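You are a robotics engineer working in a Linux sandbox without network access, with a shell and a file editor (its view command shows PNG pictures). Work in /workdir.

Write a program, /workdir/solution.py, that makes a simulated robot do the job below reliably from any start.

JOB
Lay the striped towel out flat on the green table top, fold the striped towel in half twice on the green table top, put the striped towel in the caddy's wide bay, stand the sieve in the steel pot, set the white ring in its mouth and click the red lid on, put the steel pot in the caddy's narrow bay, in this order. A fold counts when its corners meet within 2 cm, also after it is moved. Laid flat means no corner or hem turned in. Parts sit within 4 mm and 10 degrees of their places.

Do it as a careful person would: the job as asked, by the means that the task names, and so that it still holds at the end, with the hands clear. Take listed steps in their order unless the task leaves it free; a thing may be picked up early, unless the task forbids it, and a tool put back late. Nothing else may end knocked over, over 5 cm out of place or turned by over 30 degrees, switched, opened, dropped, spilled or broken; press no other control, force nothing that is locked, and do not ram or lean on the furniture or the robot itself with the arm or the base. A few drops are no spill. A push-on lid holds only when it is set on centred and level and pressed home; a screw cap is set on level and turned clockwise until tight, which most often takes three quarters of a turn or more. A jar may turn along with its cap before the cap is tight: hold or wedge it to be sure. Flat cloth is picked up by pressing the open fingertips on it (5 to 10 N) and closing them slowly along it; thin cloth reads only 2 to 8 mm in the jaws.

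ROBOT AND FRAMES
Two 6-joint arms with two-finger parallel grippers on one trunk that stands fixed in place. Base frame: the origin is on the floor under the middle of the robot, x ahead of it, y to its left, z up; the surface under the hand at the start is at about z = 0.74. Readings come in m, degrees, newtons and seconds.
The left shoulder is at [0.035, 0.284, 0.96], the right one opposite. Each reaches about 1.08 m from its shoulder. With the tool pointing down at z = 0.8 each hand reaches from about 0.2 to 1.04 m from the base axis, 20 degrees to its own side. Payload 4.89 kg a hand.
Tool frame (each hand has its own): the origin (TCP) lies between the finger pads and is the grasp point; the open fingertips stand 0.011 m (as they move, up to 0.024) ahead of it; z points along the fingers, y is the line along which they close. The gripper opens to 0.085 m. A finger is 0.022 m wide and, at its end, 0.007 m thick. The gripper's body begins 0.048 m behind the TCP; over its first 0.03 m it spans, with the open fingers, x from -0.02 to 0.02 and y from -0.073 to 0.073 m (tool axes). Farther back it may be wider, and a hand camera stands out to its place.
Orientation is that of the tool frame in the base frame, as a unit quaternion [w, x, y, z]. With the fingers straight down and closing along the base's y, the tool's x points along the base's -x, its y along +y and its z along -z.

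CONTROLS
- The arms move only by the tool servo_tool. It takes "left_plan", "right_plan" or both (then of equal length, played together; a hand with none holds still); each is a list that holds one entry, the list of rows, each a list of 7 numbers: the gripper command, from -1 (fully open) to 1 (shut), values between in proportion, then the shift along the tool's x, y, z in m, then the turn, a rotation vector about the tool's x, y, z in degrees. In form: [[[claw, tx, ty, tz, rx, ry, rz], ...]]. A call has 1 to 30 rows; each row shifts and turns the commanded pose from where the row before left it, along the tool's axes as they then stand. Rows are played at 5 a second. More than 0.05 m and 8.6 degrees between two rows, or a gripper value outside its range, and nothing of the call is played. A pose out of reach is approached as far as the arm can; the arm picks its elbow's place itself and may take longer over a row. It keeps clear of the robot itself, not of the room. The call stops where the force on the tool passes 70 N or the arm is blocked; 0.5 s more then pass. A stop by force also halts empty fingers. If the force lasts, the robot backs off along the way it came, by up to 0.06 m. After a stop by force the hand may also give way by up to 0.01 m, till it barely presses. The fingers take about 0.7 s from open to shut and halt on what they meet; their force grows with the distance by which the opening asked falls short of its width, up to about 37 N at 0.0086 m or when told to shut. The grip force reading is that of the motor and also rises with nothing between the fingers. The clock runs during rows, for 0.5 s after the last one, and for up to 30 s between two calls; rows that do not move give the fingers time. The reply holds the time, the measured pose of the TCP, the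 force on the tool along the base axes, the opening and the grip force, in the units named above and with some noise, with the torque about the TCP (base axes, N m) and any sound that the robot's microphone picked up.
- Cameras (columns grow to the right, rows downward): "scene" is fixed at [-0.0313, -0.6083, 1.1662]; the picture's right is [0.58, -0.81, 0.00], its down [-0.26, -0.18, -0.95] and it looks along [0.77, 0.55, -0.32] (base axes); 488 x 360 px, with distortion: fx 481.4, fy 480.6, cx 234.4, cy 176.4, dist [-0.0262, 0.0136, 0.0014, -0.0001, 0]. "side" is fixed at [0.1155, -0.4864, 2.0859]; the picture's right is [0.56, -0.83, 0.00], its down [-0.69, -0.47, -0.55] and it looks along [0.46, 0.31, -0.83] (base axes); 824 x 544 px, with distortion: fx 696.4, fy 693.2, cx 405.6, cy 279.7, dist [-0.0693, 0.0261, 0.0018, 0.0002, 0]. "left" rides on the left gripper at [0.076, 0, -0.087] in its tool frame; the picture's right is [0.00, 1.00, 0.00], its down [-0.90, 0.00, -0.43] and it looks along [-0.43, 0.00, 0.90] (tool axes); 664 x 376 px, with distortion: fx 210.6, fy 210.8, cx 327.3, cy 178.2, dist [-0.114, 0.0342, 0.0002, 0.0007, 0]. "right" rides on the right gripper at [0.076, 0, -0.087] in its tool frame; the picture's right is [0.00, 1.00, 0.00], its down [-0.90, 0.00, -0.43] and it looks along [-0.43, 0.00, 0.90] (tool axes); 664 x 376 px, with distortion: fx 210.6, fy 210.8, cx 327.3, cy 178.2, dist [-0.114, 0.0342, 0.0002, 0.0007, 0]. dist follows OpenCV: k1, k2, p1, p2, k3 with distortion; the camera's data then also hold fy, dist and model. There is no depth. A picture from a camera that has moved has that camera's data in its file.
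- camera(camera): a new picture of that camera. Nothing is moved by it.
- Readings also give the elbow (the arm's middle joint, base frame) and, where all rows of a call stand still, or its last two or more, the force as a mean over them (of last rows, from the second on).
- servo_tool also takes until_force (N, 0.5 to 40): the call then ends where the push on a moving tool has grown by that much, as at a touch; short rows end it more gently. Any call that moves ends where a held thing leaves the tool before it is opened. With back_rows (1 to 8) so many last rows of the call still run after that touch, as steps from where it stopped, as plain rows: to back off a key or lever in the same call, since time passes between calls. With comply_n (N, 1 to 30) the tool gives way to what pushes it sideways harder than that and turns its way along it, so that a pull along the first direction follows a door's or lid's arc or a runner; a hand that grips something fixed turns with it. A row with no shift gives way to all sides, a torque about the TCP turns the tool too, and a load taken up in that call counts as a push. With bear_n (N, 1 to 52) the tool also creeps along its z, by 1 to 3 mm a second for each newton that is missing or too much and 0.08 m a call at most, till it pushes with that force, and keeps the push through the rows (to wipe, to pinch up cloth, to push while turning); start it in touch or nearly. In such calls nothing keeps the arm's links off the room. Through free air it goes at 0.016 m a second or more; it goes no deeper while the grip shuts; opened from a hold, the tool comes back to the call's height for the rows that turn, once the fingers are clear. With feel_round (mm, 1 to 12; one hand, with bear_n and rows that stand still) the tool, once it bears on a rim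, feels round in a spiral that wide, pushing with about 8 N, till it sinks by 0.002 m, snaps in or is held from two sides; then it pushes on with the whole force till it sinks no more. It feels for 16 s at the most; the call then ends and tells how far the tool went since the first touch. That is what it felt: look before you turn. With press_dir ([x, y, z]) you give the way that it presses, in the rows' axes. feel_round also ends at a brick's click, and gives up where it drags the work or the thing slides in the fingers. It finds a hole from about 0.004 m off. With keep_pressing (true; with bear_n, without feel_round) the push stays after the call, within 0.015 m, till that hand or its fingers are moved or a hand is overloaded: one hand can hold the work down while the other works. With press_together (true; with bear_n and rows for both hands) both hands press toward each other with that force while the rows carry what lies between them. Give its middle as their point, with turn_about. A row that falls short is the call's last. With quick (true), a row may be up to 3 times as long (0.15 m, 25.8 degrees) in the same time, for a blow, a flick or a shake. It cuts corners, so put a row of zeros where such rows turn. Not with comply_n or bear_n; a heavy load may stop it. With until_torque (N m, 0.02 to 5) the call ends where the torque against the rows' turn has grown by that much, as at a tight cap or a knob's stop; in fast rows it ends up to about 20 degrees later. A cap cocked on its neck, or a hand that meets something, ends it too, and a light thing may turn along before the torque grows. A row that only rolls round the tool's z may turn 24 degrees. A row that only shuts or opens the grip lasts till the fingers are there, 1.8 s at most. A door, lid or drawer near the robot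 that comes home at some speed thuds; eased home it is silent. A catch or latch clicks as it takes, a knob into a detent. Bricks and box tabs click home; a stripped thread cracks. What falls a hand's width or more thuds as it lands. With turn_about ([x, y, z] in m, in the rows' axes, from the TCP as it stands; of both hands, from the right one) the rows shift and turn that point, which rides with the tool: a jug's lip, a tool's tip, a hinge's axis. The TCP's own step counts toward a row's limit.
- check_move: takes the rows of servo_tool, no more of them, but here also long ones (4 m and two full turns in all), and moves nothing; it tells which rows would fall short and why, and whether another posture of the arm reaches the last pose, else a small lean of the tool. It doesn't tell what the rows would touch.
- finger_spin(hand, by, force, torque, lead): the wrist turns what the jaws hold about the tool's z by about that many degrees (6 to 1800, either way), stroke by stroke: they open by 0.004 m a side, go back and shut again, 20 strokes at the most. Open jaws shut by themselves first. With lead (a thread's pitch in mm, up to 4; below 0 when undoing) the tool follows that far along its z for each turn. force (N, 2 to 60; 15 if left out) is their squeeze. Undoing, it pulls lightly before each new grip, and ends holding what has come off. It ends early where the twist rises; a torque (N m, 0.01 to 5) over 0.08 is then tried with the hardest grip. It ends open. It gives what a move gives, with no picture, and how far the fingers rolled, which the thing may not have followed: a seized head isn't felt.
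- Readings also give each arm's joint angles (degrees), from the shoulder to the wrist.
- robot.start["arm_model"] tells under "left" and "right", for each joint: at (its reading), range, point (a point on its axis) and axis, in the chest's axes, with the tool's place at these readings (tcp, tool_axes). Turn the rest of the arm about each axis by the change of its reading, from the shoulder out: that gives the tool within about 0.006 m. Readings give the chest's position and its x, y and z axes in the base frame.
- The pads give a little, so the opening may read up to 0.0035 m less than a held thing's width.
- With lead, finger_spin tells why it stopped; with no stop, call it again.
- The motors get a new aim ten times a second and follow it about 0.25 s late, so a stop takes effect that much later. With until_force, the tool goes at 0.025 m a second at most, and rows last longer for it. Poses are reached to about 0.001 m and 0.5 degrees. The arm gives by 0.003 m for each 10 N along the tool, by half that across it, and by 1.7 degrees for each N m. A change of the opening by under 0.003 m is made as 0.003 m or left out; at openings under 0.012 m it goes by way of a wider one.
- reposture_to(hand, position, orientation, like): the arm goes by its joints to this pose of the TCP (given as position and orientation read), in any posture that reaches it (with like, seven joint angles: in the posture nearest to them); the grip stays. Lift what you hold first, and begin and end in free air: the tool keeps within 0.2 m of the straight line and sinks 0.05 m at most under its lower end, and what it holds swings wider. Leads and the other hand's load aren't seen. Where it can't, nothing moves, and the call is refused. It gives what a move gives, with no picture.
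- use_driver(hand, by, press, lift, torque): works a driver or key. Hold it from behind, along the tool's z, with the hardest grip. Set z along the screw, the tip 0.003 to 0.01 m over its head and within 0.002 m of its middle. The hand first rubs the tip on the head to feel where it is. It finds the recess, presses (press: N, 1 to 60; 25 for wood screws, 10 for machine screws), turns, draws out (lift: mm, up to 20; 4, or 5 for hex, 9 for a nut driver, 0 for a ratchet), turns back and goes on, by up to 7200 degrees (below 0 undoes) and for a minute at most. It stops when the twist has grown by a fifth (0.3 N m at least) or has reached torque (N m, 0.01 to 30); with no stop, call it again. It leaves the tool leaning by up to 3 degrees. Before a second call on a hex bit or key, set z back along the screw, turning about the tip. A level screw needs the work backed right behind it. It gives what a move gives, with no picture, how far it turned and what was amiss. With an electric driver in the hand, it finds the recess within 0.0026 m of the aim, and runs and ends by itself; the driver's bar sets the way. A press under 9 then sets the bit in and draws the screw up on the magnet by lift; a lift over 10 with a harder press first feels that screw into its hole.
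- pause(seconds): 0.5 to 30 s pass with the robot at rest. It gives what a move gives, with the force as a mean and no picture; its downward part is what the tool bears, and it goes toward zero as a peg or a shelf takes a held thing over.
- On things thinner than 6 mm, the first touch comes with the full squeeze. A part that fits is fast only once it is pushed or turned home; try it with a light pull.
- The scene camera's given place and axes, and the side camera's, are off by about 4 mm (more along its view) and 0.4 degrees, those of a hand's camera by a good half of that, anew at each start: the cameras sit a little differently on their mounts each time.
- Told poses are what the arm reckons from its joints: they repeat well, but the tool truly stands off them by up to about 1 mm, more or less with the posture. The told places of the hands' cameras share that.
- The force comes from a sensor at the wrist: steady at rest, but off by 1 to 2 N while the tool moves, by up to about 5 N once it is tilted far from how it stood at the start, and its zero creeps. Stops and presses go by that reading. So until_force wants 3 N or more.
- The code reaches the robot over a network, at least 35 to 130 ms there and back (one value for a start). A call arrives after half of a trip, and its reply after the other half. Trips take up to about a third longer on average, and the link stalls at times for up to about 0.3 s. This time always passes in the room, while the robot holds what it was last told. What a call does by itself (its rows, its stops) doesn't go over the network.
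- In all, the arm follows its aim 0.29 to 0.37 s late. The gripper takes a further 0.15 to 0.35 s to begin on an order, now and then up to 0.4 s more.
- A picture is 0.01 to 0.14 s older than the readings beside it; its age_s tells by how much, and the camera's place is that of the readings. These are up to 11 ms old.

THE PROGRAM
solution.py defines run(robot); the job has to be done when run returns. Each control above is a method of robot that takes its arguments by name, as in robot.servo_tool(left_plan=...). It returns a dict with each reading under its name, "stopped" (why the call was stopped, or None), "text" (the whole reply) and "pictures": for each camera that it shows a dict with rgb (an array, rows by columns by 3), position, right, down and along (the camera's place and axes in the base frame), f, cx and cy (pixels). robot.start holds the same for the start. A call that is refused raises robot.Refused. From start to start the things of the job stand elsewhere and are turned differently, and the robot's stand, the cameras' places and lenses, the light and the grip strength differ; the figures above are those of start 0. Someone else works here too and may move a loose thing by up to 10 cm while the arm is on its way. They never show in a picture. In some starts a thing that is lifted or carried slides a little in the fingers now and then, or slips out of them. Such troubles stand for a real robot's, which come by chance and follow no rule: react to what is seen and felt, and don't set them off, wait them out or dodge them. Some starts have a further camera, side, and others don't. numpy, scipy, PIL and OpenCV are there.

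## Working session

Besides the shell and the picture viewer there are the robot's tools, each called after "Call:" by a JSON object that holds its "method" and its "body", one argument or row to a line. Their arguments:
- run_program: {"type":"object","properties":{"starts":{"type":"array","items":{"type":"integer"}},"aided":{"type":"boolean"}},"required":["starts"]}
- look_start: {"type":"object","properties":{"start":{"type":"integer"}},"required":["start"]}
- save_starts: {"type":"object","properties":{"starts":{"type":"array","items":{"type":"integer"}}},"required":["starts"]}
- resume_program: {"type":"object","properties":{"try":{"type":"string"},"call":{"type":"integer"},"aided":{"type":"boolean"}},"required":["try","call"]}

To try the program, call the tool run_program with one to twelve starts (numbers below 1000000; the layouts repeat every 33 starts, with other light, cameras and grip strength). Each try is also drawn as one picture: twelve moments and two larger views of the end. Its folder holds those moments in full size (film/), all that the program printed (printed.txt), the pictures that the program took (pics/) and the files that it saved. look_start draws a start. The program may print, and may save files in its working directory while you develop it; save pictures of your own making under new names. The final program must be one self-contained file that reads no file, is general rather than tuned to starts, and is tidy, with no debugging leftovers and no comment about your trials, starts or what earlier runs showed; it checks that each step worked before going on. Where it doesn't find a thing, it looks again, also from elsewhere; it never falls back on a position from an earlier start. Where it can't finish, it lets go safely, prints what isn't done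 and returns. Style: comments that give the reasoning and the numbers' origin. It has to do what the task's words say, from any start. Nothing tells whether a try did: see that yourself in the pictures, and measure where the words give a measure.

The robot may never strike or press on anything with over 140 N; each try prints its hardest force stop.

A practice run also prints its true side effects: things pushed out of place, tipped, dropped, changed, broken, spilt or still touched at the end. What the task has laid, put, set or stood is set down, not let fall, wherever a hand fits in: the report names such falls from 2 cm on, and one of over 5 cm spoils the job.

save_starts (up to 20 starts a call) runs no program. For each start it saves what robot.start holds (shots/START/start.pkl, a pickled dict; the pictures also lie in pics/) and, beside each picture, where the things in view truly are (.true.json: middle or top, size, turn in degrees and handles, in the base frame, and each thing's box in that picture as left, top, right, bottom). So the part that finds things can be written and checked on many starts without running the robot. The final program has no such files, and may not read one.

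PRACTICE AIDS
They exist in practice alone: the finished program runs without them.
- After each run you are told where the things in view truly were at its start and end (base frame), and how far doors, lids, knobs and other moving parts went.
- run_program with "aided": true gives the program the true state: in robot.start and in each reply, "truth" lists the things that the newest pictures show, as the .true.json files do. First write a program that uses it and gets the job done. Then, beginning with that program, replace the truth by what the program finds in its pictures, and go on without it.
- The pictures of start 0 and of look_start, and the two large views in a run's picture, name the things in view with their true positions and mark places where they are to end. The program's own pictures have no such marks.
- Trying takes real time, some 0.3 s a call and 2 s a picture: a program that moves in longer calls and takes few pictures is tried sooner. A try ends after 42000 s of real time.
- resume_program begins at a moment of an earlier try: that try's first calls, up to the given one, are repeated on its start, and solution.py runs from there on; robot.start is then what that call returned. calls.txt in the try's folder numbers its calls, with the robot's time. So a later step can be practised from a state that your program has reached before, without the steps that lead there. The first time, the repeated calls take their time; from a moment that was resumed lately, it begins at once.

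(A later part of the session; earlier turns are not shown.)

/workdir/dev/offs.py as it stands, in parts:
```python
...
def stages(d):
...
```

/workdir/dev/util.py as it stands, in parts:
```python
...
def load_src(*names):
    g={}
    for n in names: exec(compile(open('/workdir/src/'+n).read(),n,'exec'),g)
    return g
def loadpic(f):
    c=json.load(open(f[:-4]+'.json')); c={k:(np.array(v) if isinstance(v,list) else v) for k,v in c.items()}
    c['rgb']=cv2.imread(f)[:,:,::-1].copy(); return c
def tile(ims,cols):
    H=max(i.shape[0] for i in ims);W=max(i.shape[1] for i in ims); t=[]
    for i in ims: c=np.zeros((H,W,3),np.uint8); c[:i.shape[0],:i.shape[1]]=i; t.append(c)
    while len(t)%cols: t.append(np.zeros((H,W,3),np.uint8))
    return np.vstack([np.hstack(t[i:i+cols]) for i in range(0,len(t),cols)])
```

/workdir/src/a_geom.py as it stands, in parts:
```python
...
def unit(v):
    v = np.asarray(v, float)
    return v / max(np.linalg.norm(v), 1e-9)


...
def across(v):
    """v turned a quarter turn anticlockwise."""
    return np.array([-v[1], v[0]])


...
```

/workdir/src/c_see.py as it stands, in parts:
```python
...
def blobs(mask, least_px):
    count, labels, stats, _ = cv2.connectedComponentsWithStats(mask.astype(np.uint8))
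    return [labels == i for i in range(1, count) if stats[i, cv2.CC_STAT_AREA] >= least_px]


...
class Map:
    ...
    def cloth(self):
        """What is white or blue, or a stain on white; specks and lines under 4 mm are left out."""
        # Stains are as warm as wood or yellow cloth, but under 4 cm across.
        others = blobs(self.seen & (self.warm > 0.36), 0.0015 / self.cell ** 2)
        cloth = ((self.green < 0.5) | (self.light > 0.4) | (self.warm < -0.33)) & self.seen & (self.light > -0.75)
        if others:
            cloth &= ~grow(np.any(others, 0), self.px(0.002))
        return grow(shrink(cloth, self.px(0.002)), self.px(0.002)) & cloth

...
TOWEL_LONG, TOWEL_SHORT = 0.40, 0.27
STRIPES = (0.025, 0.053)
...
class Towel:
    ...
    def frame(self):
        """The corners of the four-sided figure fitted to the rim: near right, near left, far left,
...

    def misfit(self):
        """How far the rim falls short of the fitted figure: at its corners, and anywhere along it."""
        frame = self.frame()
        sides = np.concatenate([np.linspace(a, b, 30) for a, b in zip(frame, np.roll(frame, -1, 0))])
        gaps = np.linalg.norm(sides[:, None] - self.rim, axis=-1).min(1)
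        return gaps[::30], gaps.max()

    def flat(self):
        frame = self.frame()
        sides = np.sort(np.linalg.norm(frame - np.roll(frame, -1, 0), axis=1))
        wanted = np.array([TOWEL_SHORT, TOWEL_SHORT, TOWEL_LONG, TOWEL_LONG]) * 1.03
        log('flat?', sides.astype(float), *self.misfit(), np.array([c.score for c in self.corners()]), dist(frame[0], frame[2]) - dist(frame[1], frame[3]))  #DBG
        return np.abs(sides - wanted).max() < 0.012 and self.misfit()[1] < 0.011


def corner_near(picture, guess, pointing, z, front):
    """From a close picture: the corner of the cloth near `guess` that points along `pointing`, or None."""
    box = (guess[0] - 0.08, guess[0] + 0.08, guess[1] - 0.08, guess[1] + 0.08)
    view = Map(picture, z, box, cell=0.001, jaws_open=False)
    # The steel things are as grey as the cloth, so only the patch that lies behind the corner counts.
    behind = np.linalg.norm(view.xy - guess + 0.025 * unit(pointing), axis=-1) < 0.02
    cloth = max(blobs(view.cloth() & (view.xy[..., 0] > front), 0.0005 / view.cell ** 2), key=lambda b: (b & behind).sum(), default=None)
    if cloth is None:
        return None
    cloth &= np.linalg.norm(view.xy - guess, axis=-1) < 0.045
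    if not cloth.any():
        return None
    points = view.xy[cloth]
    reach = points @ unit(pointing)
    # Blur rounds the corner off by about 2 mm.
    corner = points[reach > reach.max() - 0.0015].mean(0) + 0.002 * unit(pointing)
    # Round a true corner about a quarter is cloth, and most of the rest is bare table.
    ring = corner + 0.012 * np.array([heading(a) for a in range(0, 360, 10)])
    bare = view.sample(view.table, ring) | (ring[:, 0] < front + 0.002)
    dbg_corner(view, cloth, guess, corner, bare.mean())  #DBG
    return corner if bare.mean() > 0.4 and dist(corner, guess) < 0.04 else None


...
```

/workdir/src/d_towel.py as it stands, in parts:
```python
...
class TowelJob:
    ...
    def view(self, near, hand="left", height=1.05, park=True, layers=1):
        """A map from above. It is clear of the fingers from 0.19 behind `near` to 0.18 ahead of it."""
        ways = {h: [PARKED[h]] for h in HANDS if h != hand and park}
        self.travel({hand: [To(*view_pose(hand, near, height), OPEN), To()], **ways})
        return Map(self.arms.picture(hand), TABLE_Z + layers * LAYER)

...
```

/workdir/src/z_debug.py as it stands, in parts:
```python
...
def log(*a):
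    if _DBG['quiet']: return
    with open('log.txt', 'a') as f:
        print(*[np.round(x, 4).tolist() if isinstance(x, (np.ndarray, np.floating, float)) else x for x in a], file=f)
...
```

View /workdir/dev/m.png

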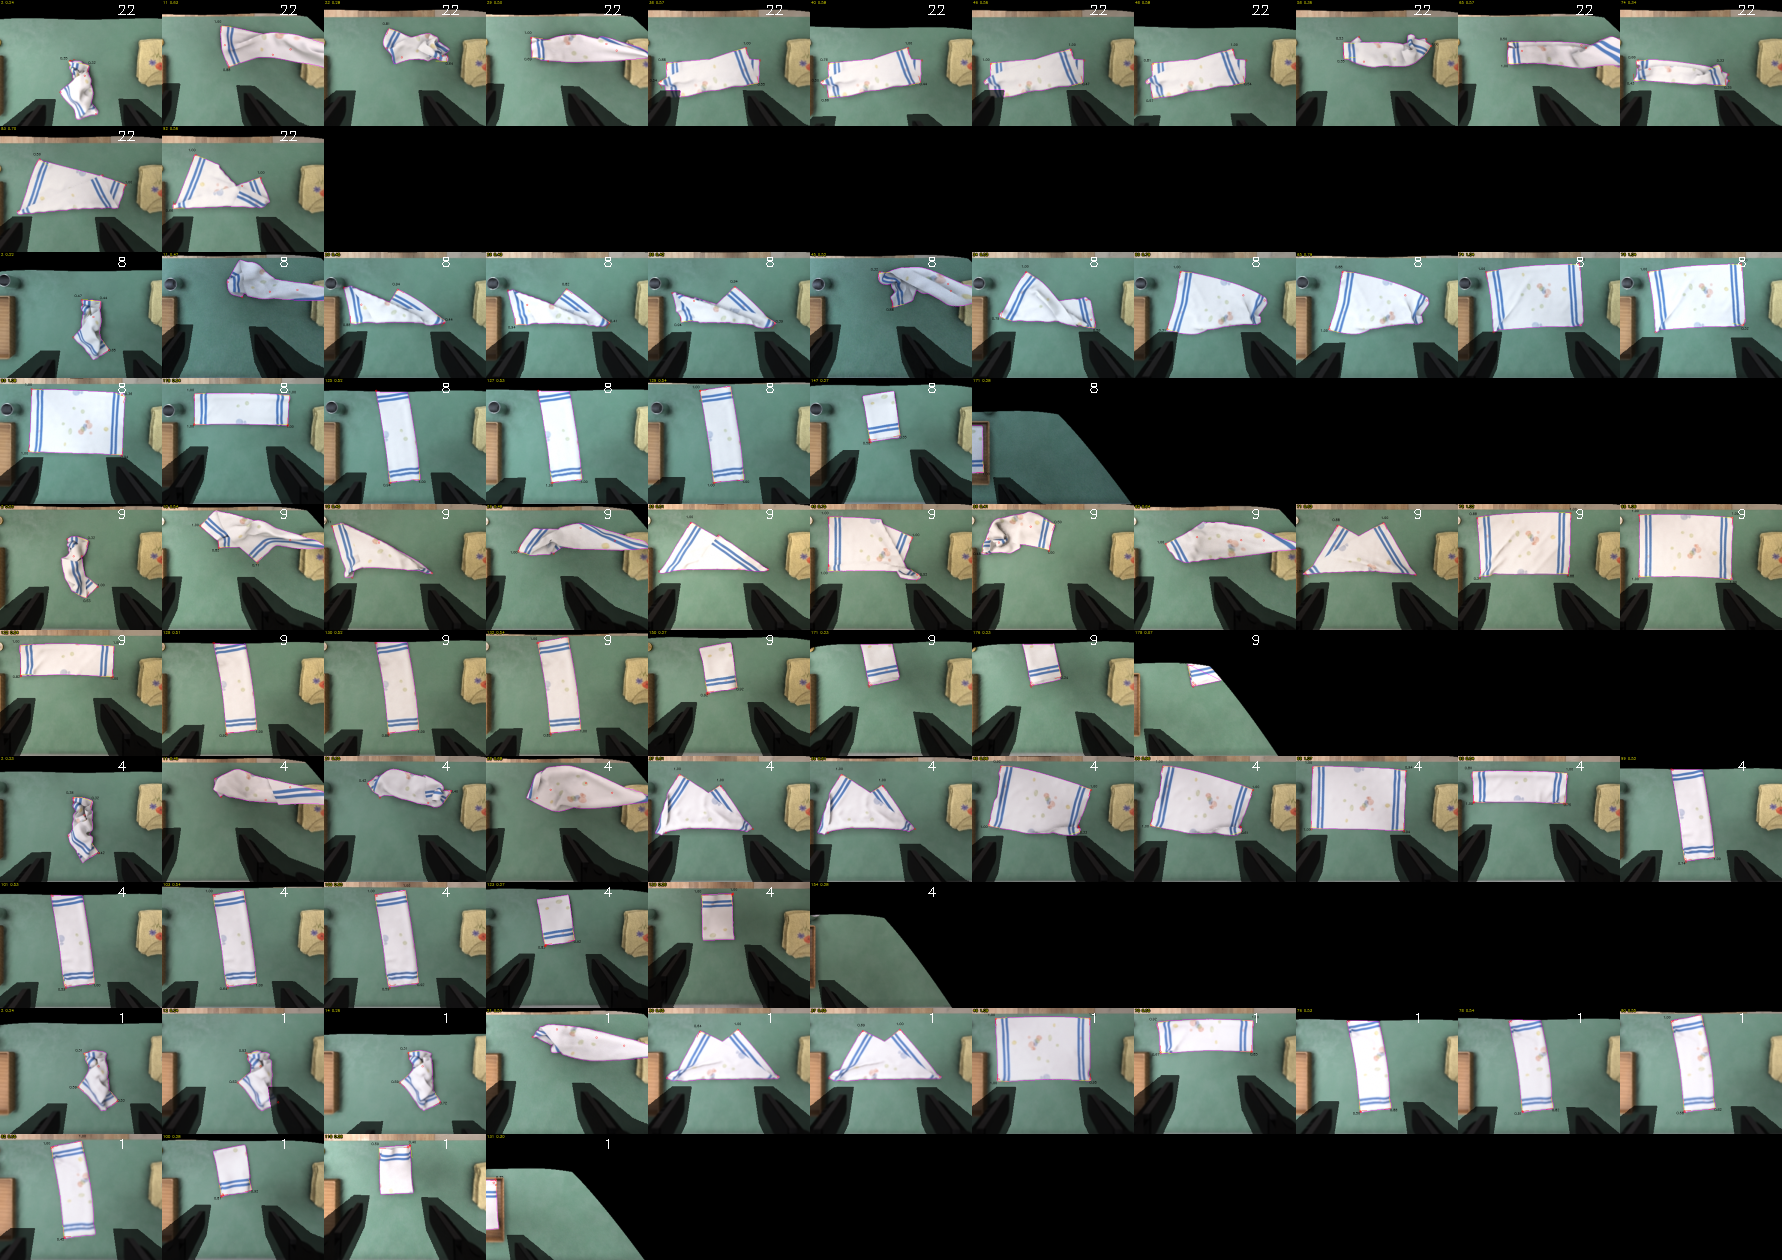

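```bash
cd /workdir && cat src/f_parts.py; cat dev/p2.py; cat dev/build.py
```

```text
# ----------------------------------------------------------------------------------------------
# Putting the pot together, with the right hand
# ----------------------------------------------------------------------------------------------

EYE = np.array([0.076, 0.0, -0.087])    # the hand's camera in the tool frame
EYE_HEIGHT = 0.18                       # over what it measures; the held sieve then clears the pot by 3 cm

# Where each part's foot is once it is in place, over the pot's own foot: the sieve on the pot's floor,
# the ring with its skirt in the mouth, the lid over the ring.
SEAT = {SIEVE: 0.004, RING: 0.05, LID: 0.047}


class PotJob:
    def __init__(self, arms):
        self.arms = arms
        self.bias = np.zeros(2)         # the camera's error, along the tool's x and y
        self.seen_at = {}
        self.caddy = None
        self.top = POT                  # the uppermost part of the pot as far as it is built
        self.picture = self.load = None
        self.offset = self.sunk = 0.0
        self.snapped = False

    def go(self, *way, **options):
        whole = self.arms.move({"right": list(way)}, **options)
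        self.snapped |= any(word in self.arms.heard() for word in ("snap", "click"))
        return whole

    def yaw(self):
        return 45 + wrap(bearing(self.arms.aim["right"][1][:, 1]) - 135)

    def foot(self, part):
        return TABLE_Z + (SEAT.get(part, 0) if part is self.top else 0)

    # ---- looking

    def look_down(self, xy, z, yaw):
        """A picture with the camera right over xy at height z."""
        p, axes = carry_pose("right", (xy[0], min(xy[1], RIGHT_HANDS_SIDE), z) - hand_axes(yaw) @ EYE, yaw)
        now = self.arms.aim["right"][0]
        rise = [To(at(now, min(p[2], TABLE_Z + 0.14)))] if now[2] < min(p[2], TABLE_Z + 0.14) - 0.01 else []
        self.go(*rise, To(p, axes), To(), quick=not self.load)
        self.picture = self.arms.picture("right")
        return self.picture

    def find_caddy(self):
        """The caddy, seen from just inside its near wall: from there its outline is its rim alone."""
        guesses = [self.caddy] + [Caddy(self.arms.robot.start["pictures"][h]) for h in HANDS[::-1] if not self.caddy and h in self.arms.robot.start["pictures"]]
        places = [c.centre for c in guesses if c and c.found] + [(0.85, y) for y in (-0.25, 0.0)]
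        for xy in places:
            for z in (1.12, 1.15):
                caddy = Caddy(self.look_down(np.array(xy) - [0.1, 0], z, 0))
                if not caddy.found:
                    break
                self.caddy = caddy
                if caddy.whole and dist(caddy.centre, self.picture["position"][:2]) < 0.18:
                    return caddy
                xy = caddy.centre
        raise Trouble("the caddy wasn't found")

    def locate(self, part, yaw=None):
        """The part's middle, measured from right above it; it is searched for if it isn't where it was."""
        foot, yaw = self.foot(part), np.clip(self.yaw(), -90, 90) if yaw is None else yaw
        lookouts = [(0.68, -0.22), (0.7, -0.02), (0.66, -0.35), (0.8, -0.2), (0.78, 0.15)]
        xy = self.seen_at.get(part)
        for _ in range(12):
            if xy is not None:
                picture = self.look_down(xy, foot + part.face + EYE_HEIGHT, yaw)
            elif lookouts:
                picture = self.look_down(lookouts.pop(0), TABLE_Z + 0.32, 0)
            else:
                break
            close, xy = xy is not None, spot(picture, part, foot)
            if close and xy is not None and dist(xy, picture["position"][:2]) < 0.012:
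                self.seen_at[part] = centre(picture, part, xy, foot) - hand_axes(yaw)[:2, :2] @ self.bias
                dbg_part(part, self.seen_at[part])  #DBG
                return self.seen_at[part]
            if not close:
                for other in (SIEVE, RING, LID, POT):
                    place = spot(picture, other, self.foot(other))
                    self.seen_at[other] = self.seen_at.get(other) if place is None else place
        raise Trouble(f"the {part.name} wasn't found standing on the table")

    def calibrate(self):
        """The camera sits some 2 mm off its stated place. That error turns with the hand, so half the
        difference between two opposite looks at the pot gives it."""
        for _ in range(3):
            places = [self.locate(POT, yaw) for yaw in (-90, 90)]
            if dist(*places) < 0.016:
                self.bias = hand_axes(90)[:2, :2].T @ (places[1] - places[0]) / 2
                self.seen_at[POT] = np.mean(places, 0)
                log('bias', self.bias)  #DBG
                return
        raise Trouble("the pot didn't stay where it was seen")

    def clear_yaw(self, part, xy):
        """The closing line that keeps the fingers' links (6.5 cm to each side) clear of the neighbours."""
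        things = [(p, 0) for p in self.caddy.rim()]
        for other in (SIEVE, RING, LID, POT):
            place = spot(self.picture, other, self.foot(other))
            if place is not None and dist(place, xy) > 0.03:
                things.append((place, other.radius))

        def room(yaw):
            line = xy + np.outer(np.linspace(-0.055, 0.055, 12), heading(yaw + 90))
            gap = min(np.linalg.norm(line - p, axis=1).min() - r for p, r in things)
            return min(gap, 0.035) - 2e-5 * abs(yaw - self.yaw())

        return max(range(-90, 91, 10), key=room)

    # ---- handling

    def grip_height(self, part, foot):
        return foot + part.height - part.bite + tip_length(part.width)

    def height(self):
        return self.arms.pose("right")[0][2]

    def holds(self, part):
        """The pads give, so the opening reads up to 3.5 mm under the width."""
        return -0.005 < self.arms.width("right") - part.width < 0.002

    def home_in(self, xy, z):
        """Takes out what the rows' rounding has left; the arm doesn't answer to less than 0.6 mm."""
        miss = at(xy, z) - self.arms.pose("right")[0]
        if np.abs(miss[:2]).max() > 0.0006:
            self.go(To(self.arms.aim["right"][0] + 0.8 * miss))

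    def lower(self, z):
        """Goes straight down to z or to the first touch; True if there was no touch."""
        return self.go(To(self.arms.aim["right"][0] + (z - self.height()) * UP), until_force=4)

    def release(self, part):
        self.load = None
        # Inside the pot's 43 mm mouth the fingers have room to open by 5 mm.
        self.go(To(opening=part.width + (0.005 if part is SIEVE else 0.012)))
        self.go(To(at(self.arms.aim["right"][0], max(self.height() + 0.03, TABLE_Z + 0.11)), rows=3))

    def pick(self, part):
        xy = self.locate(part)
        axes, z = hand_axes(self.clear_yaw(part, xy)), self.grip_height(part, self.foot(part))
        above = z + part.bite + 0.007
        self.go(To(at(xy, max(z + 0.06, TABLE_Z + 0.11)), axes, part.width + 0.016), To(at(xy, above), rows=2), To())
        self.home_in(xy, above)
        if self.lower(z):
            self.go(To(opening=part.width + 0.003), To(opening=0), To())
            if self.holds(part):
                # The jaws centre the part along their closing line; across it, it stays where it was.
                p, axes = self.arms.pose("right")
                self.load, self.offset = part, (xy - p[:2]) @ axes[:2, 0]
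                self.sunk = z - p[2]
                return True
        self.release(part)
        return False

    def put_back(self, part):
        """Stands the held part where it was taken from."""
        xy, z = self.seen_at[part], self.grip_height(part, self.foot(part))
        self.go(To(at(self.arms.aim["right"][0], TABLE_Z + 0.15)), To(at(xy, TABLE_Z + 0.15)), To(at(xy, z + 0.02)))
        self.lower(z - 0.015)
        self.release(part)

    def set_on(self, part):
        """Lowers the held part onto the pot; True if it has gone down to its seat."""
        xy = self.locate(self.top)
        if not self.holds(part):
            return False
        xy = xy - self.offset * self.arms.aim["right"][1][:2, 0]
        seat = self.grip_height(part, TABLE_Z + SEAT[part]) - self.sunk
        above = self.grip_height(part, self.foot(self.top) + self.top.height + 0.005)
        self.go(To(at(xy, above + 0.015)), To(at(xy, above), rows=2), To())
        self.home_in(xy, above)
        if part is SIEVE:
            # The fingers thicken 7 mm above their tips and would jam in the mouth, so they stop 4 mm
            # inside it, and the sieve settles the last 6 mm by itself.
            self.lower(seat + 0.006)
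            log('gap', part.name, self.height() - seat)  #DBG
            return self.holds(part) and self.height() - seat < 0.01
        self.lower(seat - 0.004)
        log('gap', part.name, self.height() - seat)  #DBG
        # The play is under half a millimetre, so the way in is mostly found by feel; the lid has to
        # find it twice, over the ring and over the pot's rim.
        for _ in range(3):
            if self.holds(part) and 0.004 < self.height() - seat < 0.02:
                self.go(To(rows=5), bear_n=8, feel_round=3)
                log('gap felt', part.name, self.height() - seat)  #DBG
        return self.holds(part) and self.height() - seat < 0.004

    def press(self, newtons):
        """Bears down, then takes back the arm's give of 0.3 mm for each newton."""
        self.go(To(rows=6), bear_n=newtons)
        self.go(To(self.arms.aim["right"][0] + 0.0003 * newtons * UP))

    def touch_top(self, opening, newtons):
        """Presses the fingertips on the uppermost part; gives how far it stands over its seat."""
        xy = self.seen_at[self.top]
        z = self.foot(self.top) + self.top.height + tip_length(opening)
        self.go(To(at(xy, z + 0.04), opening=opening), To(rows=4), To(at(xy, z + 0.012)))
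        self.lower(z - 0.004)
        self.press(newtons)
        proud = self.height() - z
        log('proud', self.top.name, proud)  #DBG
        self.go(To(at(xy, z + 0.04)))
        return proud

    def fit(self, part, under):
        """Takes a part to its seat on the part under it, and checks it there."""
        for _ in range(6):
            if self.load is not part and not self.pick(part):
                continue
            self.top, self.snapped = under, False
            if not self.set_on(part):
                self.put_back(part) if self.holds(part) else self.release(part)
                continue
            if part is LID:
                # It begins to slide in the jaws at about 30 N; more is given with the fingertips.
                self.press(22)
            self.release(part)
            if part is SIEVE:
                xy = self.locate(POT)
                knob = Map(self.picture, TABLE_Z + SEAT[SIEVE] + SIEVE.height, around(xy, 0.006), 0.0005)
                log('knob', (knob.warm > 0.27).mean())  #DBG
                if (knob.warm > 0.27).mean() > 0.3:
                    return
                continue
            self.top, self.seen_at[part] = part, self.seen_at[under]
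            self.locate(part)
            # Opened by 32 mm, the fingertips stand on the ring's flange.
            if part is RING and self.touch_top(0.032, 8) < 0.002:
                return
            if part is LID and (self.snapped or self.touch_top(0, 50) < 0.002):
                return
        raise Trouble(f"the {part.name} isn't seated")

    def assemble(self):
        self.find_caddy()
        self.calibrate()
        for part, under in ((SIEVE, POT), (RING, POT), (LID, RING)):
            self.fit(part, under)
            dbg_parts(self.arms)  #DBG

    def stow(self):
        """Lifts the pot by its lid, which also tries the lid, and stands it in the narrow bay."""
        foot = TABLE_Z + CADDY_FLOOR + SEAT[LID]
        for _ in range(4):
            caddy = self.find_caddy()
            if not self.pick(LID):
                continue
            floor = self.grip_height(LID, foot) - self.sunk
            xy, clear = caddy.narrow_bay - hand_axes(0)[:2, :2] @ self.bias, floor + CADDY_RIM + 0.01
            self.go(To(at(self.arms.aim["right"][0], clear), rows=3), To(at(xy, clear), rows=8), To())
            if not self.holds(LID):
                self.release(LID)
                continue
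            if self.lower(floor - 0.006):
                # Nothing has met the floor, so the lid has come off by itself.
                self.seen_at[RING] = self.seen_at[LID]
                self.fit(LID, RING)
                continue
            log('floor', self.height() - floor)  #DBG
            if self.height() > floor + 0.012:
                self.put_back(LID)
                continue
            self.release(LID)
            place = spot(self.look_down(xy, foot + LID.face + EYE_HEIGHT, self.yaw()), LID, foot)
            dbg_parts(self.arms)  #DBG
            if place is not None and abs((place - xy) @ caddy.narrow_side) < 0.015:
                return
        raise Trouble("the pot isn't in the narrow bay")
def run(robot):
    _DBG['notowel']=True
    arms=Arms(robot); job=PotJob(arms)
    try: arms.move({"left":[PARKED["left"]]},quick=True); job.assemble(); job.stow(); log('DONE')
    except Trouble as e: log('TROUBLE',e)
import sys,re
final='final' in sys.argv
main=[a for a in sys.argv[1:] if a.endswith('.py')] or ['src/y_main.py']
import glob
parts=sorted(f for f in glob.glob('/workdir/src/[0a-x]_*.py'))+main+([] if final else ['/workdir/src/z_debug.py'])
s=''
for f in parts:
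    t=open(f).read()
    if final: t=''.join(l for l in t.splitlines(True) if not l.rstrip().endswith('#DBG'))
    s+=t.rstrip('\n')+'\n\n\n'
s=s.rstrip('\n')+'\n'
compile(s,'solution.py','exec'); open('/workdir/solution.py','w').write(s); print(len(s.splitlines()),'lines')
```

```bash
cd /workdir && cat src/e_parts_see.py; cat dev/util.py; cat dev/fake2.py | head -90
```

```text
# ----------------------------------------------------------------------------------------------
# Seeing the round parts and the caddy
# ----------------------------------------------------------------------------------------------

class Part:
    """A round part. `face` is the height of the circle that outlines it from above, `width` what
    the jaws close on, and `bite` how far the fingertips go down past its top."""

    def __init__(self, name, radius, face, height, width, bite):
        self.name, self.radius, self.face = name, radius, face
        self.height, self.width, self.bite = height, width, bite


# Measured on the parts. The sieve is held by its knob; the ring by its 8 mm flange alone, so that
# the fingertips stay over the pot's rim.
SIEVE = Part("sieve", 0.019, 0.006, 0.049, 0.012, 0.007)
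RING = Part("ring", 0.024, 0.014, 0.014, 0.048, 0.0065)
LID = Part("lid", 0.027, 0.021, 0.021, 0.054, 0.015)
POT = Part("pot", 0.024, 0.056, 0.056, 0.048, 0.025)

# The caddy's outer size, rim and floor heights, and its divider and bays as offsets from its middle.
CADDY_SIZE, CADDY_RIM, CADDY_FLOOR = 0.26, 0.032, 0.005
DIVIDER, NARROW_BAY, WIDE_BAY = 0.0525, 0.09, -0.037


# The right hand works no further left than this, well away from the parked left one.
RIGHT_HANDS_SIDE = 0.15


def around(xy, half):
    return xy[0] - half, xy[0] + half, xy[1] - half, xy[1] + half


def band_share(view, layer, inner, outer):
    """For every place, the share of the band between two radii round it that lies on the layer."""
    n = int(view.px(outer)) + 1
    r = np.hypot(*np.mgrid[-n:n + 1, -n:n + 1]) * view.cell
    kernel = ((r >= inner) & (r <= outer)).astype(np.float32)
    share = cv2.filter2D(layer.astype(np.float32), -1, kernel / kernel.sum(), borderType=cv2.BORDER_CONSTANT)
    return np.clip(share, 0, 1)


def spot(picture, part, foot=TABLE_Z):
    """Where a part with its foot at that height is, to about 2 mm, or None.

    It is a disc of its own size and colour. The ring is light and has a hole. The pot has a grey rim
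    round whatever it mirrors. Glare may bleach the sieve's disc, but some brass always shows.
    """
    view = Map(picture, foot + part.face, around(picture["position"], 0.33), 0.0015)
    grey = view.seen & (view.green > -0.9) & (view.green < 0.55) & (np.abs(view.warm) < 0.33)
    other = view.seen & ~view.table & ~view.red
    colour, r = {SIEVE: other, POT: other, LID: view.seen & view.red, RING: grey & (view.light > -0.1)}[part], part.radius

    def share(layer, inner, outer, enough=1.0):
        return np.minimum(1, band_share(view, layer, inner, outer) / enough)

    score = share(colour, r - 0.0045, r - 0.0015) * share(~(grey if part is POT else colour), r + 0.002, r + 0.007)
    score *= share(~colour, 0, 0.45 * r, 0.3) if part is RING else share(colour, 0, 0.45 * r) ** 3
    if part is POT:
        score *= share(grey, r - 0.003, r - 0.001)
    if part is SIEVE:
        score *= share(view.brass, 0, 0.03, 0.03)
    if part is not LID:
        score *= share(view.table, r + 0.002, r + 0.012, 0.6)
    best = np.unravel_index(score.argmax(), score.shape)
    return view.place(best) if score[best] > 0.5 else None


def centre(picture, part, xy, foot=TABLE_Z):
    """The middle of the part's outline to about 0.2 mm, in a picture from right above it.

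    Along each ray the edge is where the colour has gone half the way from the part's to the table's.
    The mix of channels is about zero for any grey, so that highlights on metal don't move the edge.
    """
    mix = cv2.GaussianBlur(picture["rgb"].astype(np.float32), (0, 0), 0.5) @ np.float32(
        [1, -0.9, 0] if part is SIEVE else [0.5, -1, 0.5])
    rays = np.array([heading(a) for a in range(0, 360, 4)])
    radii = part.radius + np.linspace(-0.003, 0.004, 36)
    for _ in range(3):
        points = np.dstack([xy + rays[:, None] * radii[:, None], np.full((len(rays), len(radii)), foot + part.face)])
        profile = cv2.remap(mix, np.nan_to_num(project(picture, points)).astype(np.float32), None, cv2.INTER_LINEAR)
        inside, outside = profile[:, :5].mean(1), profile[:, -6:].mean(1)
        step = np.maximum(inside - outside, 1e-3)
        edge = radii[0] + np.clip((profile - outside[:, None]) / step[:, None], 0, 1).mean(1) * np.ptp(radii)
        # Rays that end on the floor or on a neighbour have less contrast, and are left out.
        good = step > 0.5 * np.median(step)
        model = np.column_stack([rays, np.ones(len(rays))])
        for _ in range(3):
            fit = np.linalg.lstsq(model[good], edge[good], rcond=None)[0]
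            miss = np.abs(model @ fit - edge)
            good &= miss <= 3 * np.median(miss[good]) + 1e-4
        xy = xy + fit[:2]
    log('centre', part.name, xy, fit[2], good.mean(), miss[good].std())  #DBG
    return xy


class Caddy:
    """The caddy in a picture from above it: a brown square on the table, with a divider off its middle."""

    def __init__(self, picture):
        view = Map(picture, TABLE_Z + CADDY_RIM, (0.5, 1.26, -0.6, RIGHT_HANDS_SIDE + 0.1))
        wood = view.seen & (view.warm > 0.45) & (np.abs(view.green - 0.1) < 0.5) & view.top()
        squares = []
        for blob in blobs(grow(shrink(wood, 1), 1), 0.01 / view.cell ** 2):
            middle, size, angle = cv2.minAreaRect(outline(blob).astype(np.float32))
            squares.append((np.abs(np.array(size) * view.cell - CADDY_SIZE).max(), middle, angle))
        miss, middle, angle = min(squares, default=(1, None, None))
        log('caddy', miss)  #DBG
        self.found = bool(squares)
        self.whole = miss < 0.012
        if not self.found:
            return
        self.centre = view.place(middle)
        offsets, along = np.meshgrid(DIVIDER + np.linspace(-0.014, 0.014, 15), np.linspace(-0.1, 0.1, 50))

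        def ridge(side):
            """How strongly a light line with dark flanks runs across the caddy on that side."""
            xy = self.centre + offsets[..., None] * side + along[..., None] * across(side)
            return np.ptp(np.median(view.sample(view.light, xy), 0)) * (view.sample(wood, xy).mean() > 0.5)

        self.narrow_side = max((heading(angle + a) for a in range(0, 360, 90)), key=ridge)
        log('caddy', self.centre, self.narrow_side, np.array([ridge(heading(angle + a)) for a in range(0, 360, 90)]))  #DBG
        self.narrow_bay = self.centre + NARROW_BAY * self.narrow_side
        self.wide_bay = self.centre + WIDE_BAY * self.narrow_side

    def rim(self):
        corners = [self.centre + CADDY_SIZE / 2 ** 0.5 * heading(bearing(self.narrow_side) + a) for a in range(45, 406, 90)]
        return np.concatenate([np.linspace(a, b, 27) for a, b in zip(corners, corners[1:])])
import json,glob,pickle,cv2,numpy as np,os
def load_src(*names):
    g={}
    for n in names: exec(compile(open('/workdir/src/'+n).read(),n,'exec'),g)
    return g
def loadpic(f):
    c=json.load(open(f[:-4]+'.json')); c={k:(np.array(v) if isinstance(v,list) else v) for k,v in c.items()}
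    c['rgb']=cv2.imread(f)[:,:,::-1].copy(); return c
def tile(ims,cols):
    H=max(i.shape[0] for i in ims);W=max(i.shape[1] for i in ims); t=[]
    for i in ims: c=np.zeros((H,W,3),np.uint8); c[:i.shape[0],:i.shape[1]]=i; t.append(c)
    while len(t)%cols: t.append(np.zeros((H,W,3),np.uint8))
    return np.vstack([np.hstack(t[i:i+cols]) for i in range(0,len(t),cols)])
# dry run with a made-up towel: checks reach, wrist, arm-to-arm clearance
import sys; sys.path.insert(0,'dev')
import kin; import fake; from fake import *
g={}; exec(compile(open('/workdir/solution.py').read(),'/workdir/solution.py','exec'),g); fake.g=g
dx,dy=float(sys.argv[1]),float(sys.argv[2])
def caps(h,p,A):
    w=p-0.242*A[:,2]; al=g['at'](g['heading'](g['arm_heading'](h,w)),0); ax=g['at'](g['across'](al[:2]),0); inw=ax*(-1 if h=='left' else 1)
    w1=w-0.1*g['unit'](np.cross(A[:,2],ax)); B=g['ARM_BASE'][h]; f=w1-0.127*inw; v=f-B; r,z=v@al,v[2]; L=min(np.hypot(r,z),0.8169)
    a=np.arctan2(z,r)+np.arccos((0.425**2+L*L-0.392**2)/(2*0.425*L)); E=B+0.425*(np.cos(a)*al+np.sin(a)*g['UP'])
    flex=180-np.degrees(np.arccos((0.425**2+0.392**2-L*L)/(2*0.425*0.392)))
    if flex>155: print('ELBOW',h,p,flex)
    return {'upper':(B+0.138*inw,E+0.138*inw,0.06),'elbow':(E,E+0.15*inw,0.06),'fore':(E,f,0.045),'w1':(f,w1,0.045),'w2':(w1,w,0.045),'hand':(w,p-0.06*A[:,2],0.045),
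      'link':(p+A@(0,.06,-.07),p+A@(0,-.06,-.07),0.02),'cam':(p+A@(0.076,0.02,-.1),p+A@(0.076,-0.02,-.1),0.025)}
def clearance(st):
    a,b=caps('left',*st['left']),caps('right',*st['right']); t=np.linspace(0,1,12)[:,None]
    return min((np.linalg.norm((x[0]+t*(x[1]-x[0]))[:,None]-(y[0]+t*(y[1]-y[0])),axis=-1).min()-x[2]-y[2],k,l) for k,x in a.items() for l,y in b.items())
old=g['Arms'].rows
def rows(s,ways,quick):
    st=dict(s.aim); out=old(s,ways,quick); worst=(9,)
    for i in range(len(next(iter(out.values())))):
        for h in out:
            r=out[h][i]; p,A=st[h]; st[h]=p+A@r[1:4],A@Rotation.from_rotvec(r[4:],degrees=True).as_matrix()
        worst=min(worst,clearance(st))
        for h in out:
            j=kin.joints(h,*st[h])
            if j is None or j[3]>270.5 or j[1]>108 or j[2]>160 or not 15<j[4]<165: print('JOINT',s.reply['time_s'],h,st[h][0],j)
    if worst[0]<0.07: print('CLOSE',s.reply['time_s'],round(worst[0],3),worst[1:],{h:st[h][0] for h in st})
    return out
g['Arms'].rows=rows
class T:
    found=True
    def __init__(s,x0,x1,y0,y1): s.f=np.array([[x0,y0],[x0,y1],[x1,y1],[x1,y0]])+[dx,dy]
    def frame(s): return s.f
    def flat(s): return True
    def misfit(s): return 0,0
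Y=0.17-dy
seq=[T(.635,.77,-.035,.375),T(.616,1.028,Y-.068,Y+.068),T(.635,.84,Y-.068,Y+.068)]
J=g['TowelJob']
def survey(s):
    s.front,s.right,s.left=0.604+dx,-0.1+dy,0.47+dy; s.middle=np.array([0.774+dx,0.165+dy]); return T(.635,.91,-.035,.375)
def look(s,near,height=1.05,layers=1): s.view(near,height=height); return seq.pop(0)
J.survey,J.look=survey,look
g['Towel']=lambda v:T(.616,.82,Y-.068,Y+.068); g['dbg_towel']=lambda t:0; g['Map']=lambda *a:0
g['corner_near']=lambda pic,guess,*a: guess+0.002; g['edge_near']=lambda p,f,y:f
class C: narrow_side=np.array([0,-1.]); wide_bay=np.array([0.905+dx,-0.213+dy])
g['CADDY']=lambda p:C
os.makedirs('/tmp/fake',exist_ok=True); os.chdir('/tmp/fake'); open('log.txt','w')
g['run'](Fake(5,['/workdir/runs/020_start4/pics/000_left.png']))
```

```bash
cd /workdir && cat > dev/bay.py <<'EOF'
import sys; sys.path.insert(0,'dev'); from util import *
g=load_src('a_geom.py','b_move.py','c_see.py','d_towel.py','e_parts_see.py','z_debug.py'); g['log']=lambda *a:print('   ',*[np.round(x,3) if isinstance(x,(np.ndarray,float)) else x for x in a])
ims=[]
for s in (1,3,4,8,11,12,16,18,26):
    f=sorted(glob.glob(f'runs/024_start{s}/pics/*_right.png'))[-1]; p=loadpic(f)
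    t=g['Towel'](g['Map'](p,0.74+0.013)); print(s,t.found,t.whole); fr=t.frame()
    print('   ',fr.mean(0).round(3),np.linalg.norm(fr-np.roll(fr,-1,0),axis=1).round(4),t.misfit()[1].round(4))
    c=g['Caddy'](p)
    ims.append(g['draw_towel'](t,(),str(s),box=(0.72,1.12,-0.42,0.05),k=2))
cv2.imwrite('dev/m.png',tile(ims,3))
EOF
python3 dev/bay.py
```

```text
1 True True
    [ 0.892 -0.163] [0.1366 0.2083 0.1389 0.2148] 0.0069
    caddy 0.002
    caddy [ 0.907 -0.2  ] [-0. -1.] [0.    0.    0.821 0.   ]
3 True True
    [ 0.9  -0.17] [0.136  0.2034 0.1368 0.2077] 0.004
    caddy 0.006
    caddy [ 0.907 -0.202] [-0. -1.] [0.    0.    0.924 0.   ]
4 True True
    [ 0.887 -0.219] [0.1363 0.2064 0.1333 0.2036] 0.0065
    caddy 0.008
    caddy [ 0.904 -0.253] [-0. -1.] [0.    0.    0.958 0.   ]
8 True True
    [ 0.893 -0.164] [0.1331 0.2015 0.1427 0.2043] 0.006
    caddy 0.004
    caddy [ 0.904 -0.2  ] [-0. -1.] [0.    0.    0.    0.846]
11 True True
    [ 0.883 -0.215] [0.1195 0.2037 0.1424 0.2078] 0.0088
    caddy 0.058
    caddy [ 0.896 -0.225] [0. 1.] [0. 0. 0. 0.]
12 True True
    [ 0.879 -0.16 ] [0.1388 0.2028 0.1328 0.2001] 0.0054
    caddy 0.004
    caddy [ 0.894 -0.201] [-0. -1.] [0.    0.    0.826 0.   ]
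16 True True
    [ 0.891 -0.21 ] [0.1361 0.2093 0.136  0.2003] 0.0061
    caddy 0.008
    caddy [ 0.902 -0.248] [-0. -1.] [0.    0.    0.939 0.   ]
18 True True
    [ 0.94  -0.214] [0.1367 0.2067 0.1428 0.204 ] 0.008
    caddy 0.004
    caddy [ 0.95  -0.253] [-0. -1.] [0.    0.    0.    0.799]
26 True True
    [ 0.884 -0.113] [0.1372 0.2029 0.1299 0.1976] 0.0101
    caddy 0.006
    caddy [ 0.903 -0.151] [-0. -1.] [0.    0.    0.    0.801]
```

View /workdir/dev/m.png

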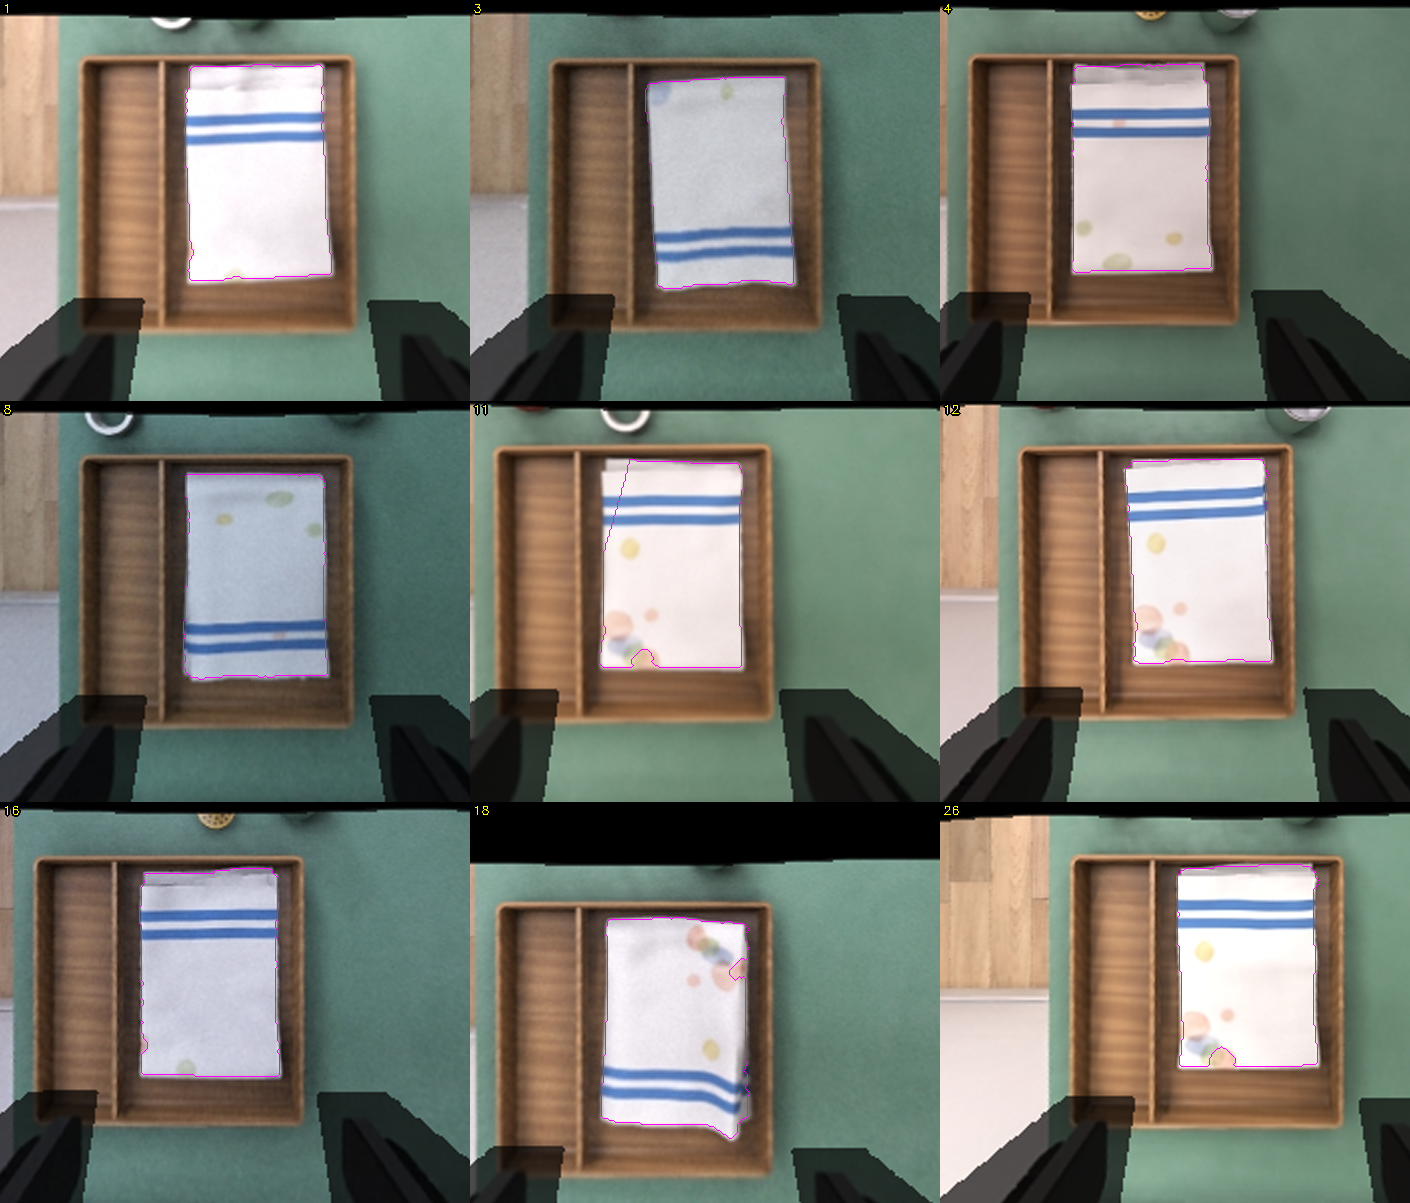

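```bash
cd /workdir && python3 - <<'EOF'
import re
p='src/c_see.py'; s=open(p).read()
old=s[s.index("    def flat(self):"):s.index("def corner_near(")]
new='''    def shaped(self, layers):
        """Whether the silhouette is that of the flat towel (1 layer) or of a neat fold (2 or 4).
        A hem that misses its mate by 2 cm makes the folded side 1 cm longer."""
        frame = self.frame()
        sides = np.sort(np.linalg.norm(frame - np.roll(frame, -1, 0), axis=1))
        # Blur adds some 4 mm all round, and the towel stays a little stretched where it is laid.
        wanted = 1.03 * np.repeat([TOWEL_SHORT / min(layers, 2), TOWEL_LONG / max(layers / 2, 1)], 2)
        over = {1: (0.012, 0.012), 2: (0.008, 0.015), 4: (0.011, 0.011)}[layers]
        log('shape?', layers, sides.astype(float), self.misfit(), self.recess())  #DBG
        fits = (sides > wanted - 0.014).all() and (sides < wanted + np.repeat(over, 2)).all()
        return fits and self.misfit() < (0.011 if layers == 1 else 0.013) and (layers < 4 or self.recess() < 0.016)

    def open_end(self):
        """The direction in which the twice folded towel has its hems: that of its stripes."""
        a, b, c, d = self.frame()
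        length = unit(max((b + c - a - d, c + d - a - b), key=np.linalg.norm))
        return length if ((self.view.xy[self.blue] - self.centre) @ length).sum() > 0 else -length

    def recess(self):
        """How far the top layer of the twice folded towel ends short of those under it, at either side."""
        axes = np.array([self.open_end(), across(self.open_end())]).T
        cloth, blue = [(self.view.xy[layer] - self.centre) @ axes for layer in (self.mask, self.blue)]
        gaps = []
        for side in (-0.045, 0.045):
            ends = [points[np.abs(points[:, 1] - side) < 0.015, 0] for points in (cloth, blue)]
            if not all(map(len, ends)):
                return np.inf
            gaps.append(np.percentile(ends[0], 99.5) - np.percentile(ends[1], 98) - STRIPES[0])
        return max(gaps)


'''
s=s.replace(old,new)
old=s[s.index("    def misfit(self):"):s.index("    def shaped(")]
new='''    def misfit(self):
        """How far the rim falls short of the fitted figure, anywhere along it."""
        frame = self.frame()
        sides = np.concatenate([np.linspace(a, b, 30) for a, b in zip(frame, np.roll(frame, -1, 0))])
        return np.linalg.norm(sides[:, None] - self.rim, axis=-1).min(1).max()

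'''
s=s.replace(old,new)
# stains at the rim that touch wood
old='''        others = blobs(self.seen & (self.warm > 0.36), 0.0015 / self.cell ** 2)
'''
new='''        # Next to wood they would join its blob, but they are far lighter than it.
        others = blobs(self.seen & (self.warm > 0.36), 0.0015 / self.cell ** 2)
'''
open(p,'w').write(s)
EOF
cat > dev/bay.py <<'EOF'
import sys,re,ast; sys.path.insert(0,'dev'); from util import *
from offs import stages
g=load_src('a_geom.py','b_move.py','c_see.py','d_towel.py','e_parts_see.py','z_debug.py'); g['log']=lambda *a:print('   ',*[np.round(x,3) if isinstance(x,(np.ndarray,float)) else x for x in a],end='')
run=sys.argv[1]
for d in sorted(glob.glob(f'runs/{run}_start*'),key=lambda d:int(d.split('start')[-1])):
    var,st=stages(d); S={w:c for w,c,l in st}
    if 'FOLD2' not in S: continue
    f=S['FLAT']; o=np.argsort(f[:,0]); near=sorted(o[:2],key=lambda i:f[i,1]); far=sorted(o[2:],key=lambda i:f[i,1]); order=[far[1],near[1],near[0],far[0]]
    pics=sorted(glob.glob(f'{d}/pics/*.png'),key=lambda f:int(os.path.basename(f).split('_')[0])); pics=[p for p in pics if not os.path.basename(p).startswith('000')]
    k=0
    for l in open(d+'/log.txt'):
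        if re.match(r'\[\d+\] cam (\w+)',l): k+=1
        m=re.match(r'\s+TRUE (\[\[.*?\]\])',l)
        if m: c=np.array(ast.literal_eval(m[1]))[order]
        w=l.split()[0]
        if w in('FOLD2','TURNED2','STOWED'):
            t=g['Towel'](g['Map'](loadpic(pics[k-1]),0.748+0.005*(w=='STOWED')))
            if not t.found: continue
            print(d.split('start')[-1],w,end=''); ok=t.shaped(4); u=t.open_end(); r=c[:,:2]@u
            print('  ',ok,'true recess',round(1000*(r.max()-r[3])),'over',round(1000*(r[3]-r.min())))
EOF
python3 dev/bay.py 024
```

```text
1 FOLD2    shape? 4 [0.137 0.146 0.206 0.208] 0.006 0.004   True true recess 9 over 0
1 TURNED2    shape? 4 [0.136 0.146 0.209 0.213] 0.004 0.011   True true recess 10 over 0
1 STOWED    shape? 4 [0.137 0.139 0.208 0.215] 0.007 0.025   False true recess 25 over 0
3 FOLD2    shape? 4 [0.135 0.142 0.207 0.208] 0.003 0.008   True true recess 7 over 1
3 STOWED    shape? 4 [0.136 0.137 0.203 0.208] 0.004 0.002   True true recess 3 over 0
4 FOLD2    shape? 4 [0.135 0.142 0.207 0.208] 0.004 0.003   True true recess 3 over 3
4 TURNED2    shape? 4 [0.135 0.139 0.203 0.204] 0.004 0.007   True true recess 3 over 2
4 STOWED    shape? 4 [0.133 0.136 0.204 0.206] 0.006 0.02   False true recess 20 over 0
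6 FOLD2    shape? 4 [0.14  0.142 0.206 0.216] 0.006 0.005   True true recess 13 over 0
6 TURNED2    shape? 4 [0.138 0.14  0.207 0.211] 0.007 0.006   True true recess 14 over 0
6 TURNED2    shape? 4 [0.135 0.139 0.207 0.21 ] 0.003 0.011   True true recess 22 over 0
6 STOWED    shape? 4 [0.035 0.081 0.109 0.166] 0.007 inf   False true recess 9 over 0
8 FOLD2    shape? 4 [0.136 0.142 0.207 0.208] 0.004 0.012   True true recess 12 over 0
8 STOWED    shape? 4 [0.133 0.143 0.201 0.204] 0.006 0.003   True true recess 2 over 2
9 FOLD2    shape? 4 [0.133 0.141 0.203 0.205] 0.005 0.005   True true recess 7 over 0
9 STOWED    shape? 4 [0.034 0.085 0.094 0.157] 0.008 inf   False true recess 0 over 12
11 FOLD2    shape? 4 [0.135 0.139 0.206 0.206] 0.003 0.003   True true recess 1 over 1
11 TURNED2    shape? 4 [0.138 0.142 0.209 0.209] 0.003 0.003   True true recess 2 over 0
11 TURNED2    shape? 4 [0.138 0.143 0.208 0.211] 0.004 0.003   True true recess 2 over 1
11 STOWED    shape? 4 [0.12  0.142 0.204 0.208] 0.009 0.011   False true recess 10 over 0
12 FOLD2    shape? 4 [0.14  0.141 0.208 0.21 ] 0.004 0.002   True true recess 0 over 11
12 TURNED2    shape? 4 [0.139 0.14  0.21  0.211] 0.004 0.001   True true recess 0 over 9
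12 STOWED    shape? 4 [0.133 0.139 0.2   0.203] 0.005 0.005   True true recess 5 over 0
16 FOLD2    shape? 4 [0.137 0.146 0.206 0.211] 0.007 0.005   True true recess 7 over 0
16 TURNED2    shape? 4 [0.136 0.14  0.202 0.208] 0.004 0.008   True true recess 8 over 0
16 STOWED    shape? 4 [0.136 0.136 0.2   0.209] 0.006 0.017   False true recess 20 over 0
18 FOLD2    shape? 4 [0.133 0.142 0.2   0.204] 0.005 0.004   True true recess 6 over 6
18 STOWED    shape? 4 [0.137 0.143 0.204 0.207] 0.008 0.001   True true recess 3 over 0
26 FOLD2    shape? 4 [0.135 0.14  0.2   0.207] 0.004 0.003   True true recess 5 over 0
26 TURNED2    shape? 4 [0.133 0.141 0.206 0.206] 0.005 0.007   True true recess 6 over 0
26 STOWED    shape? 4 [0.13  0.137 0.198 0.203] 0.01 0.013   True true recess 13 over 0
```

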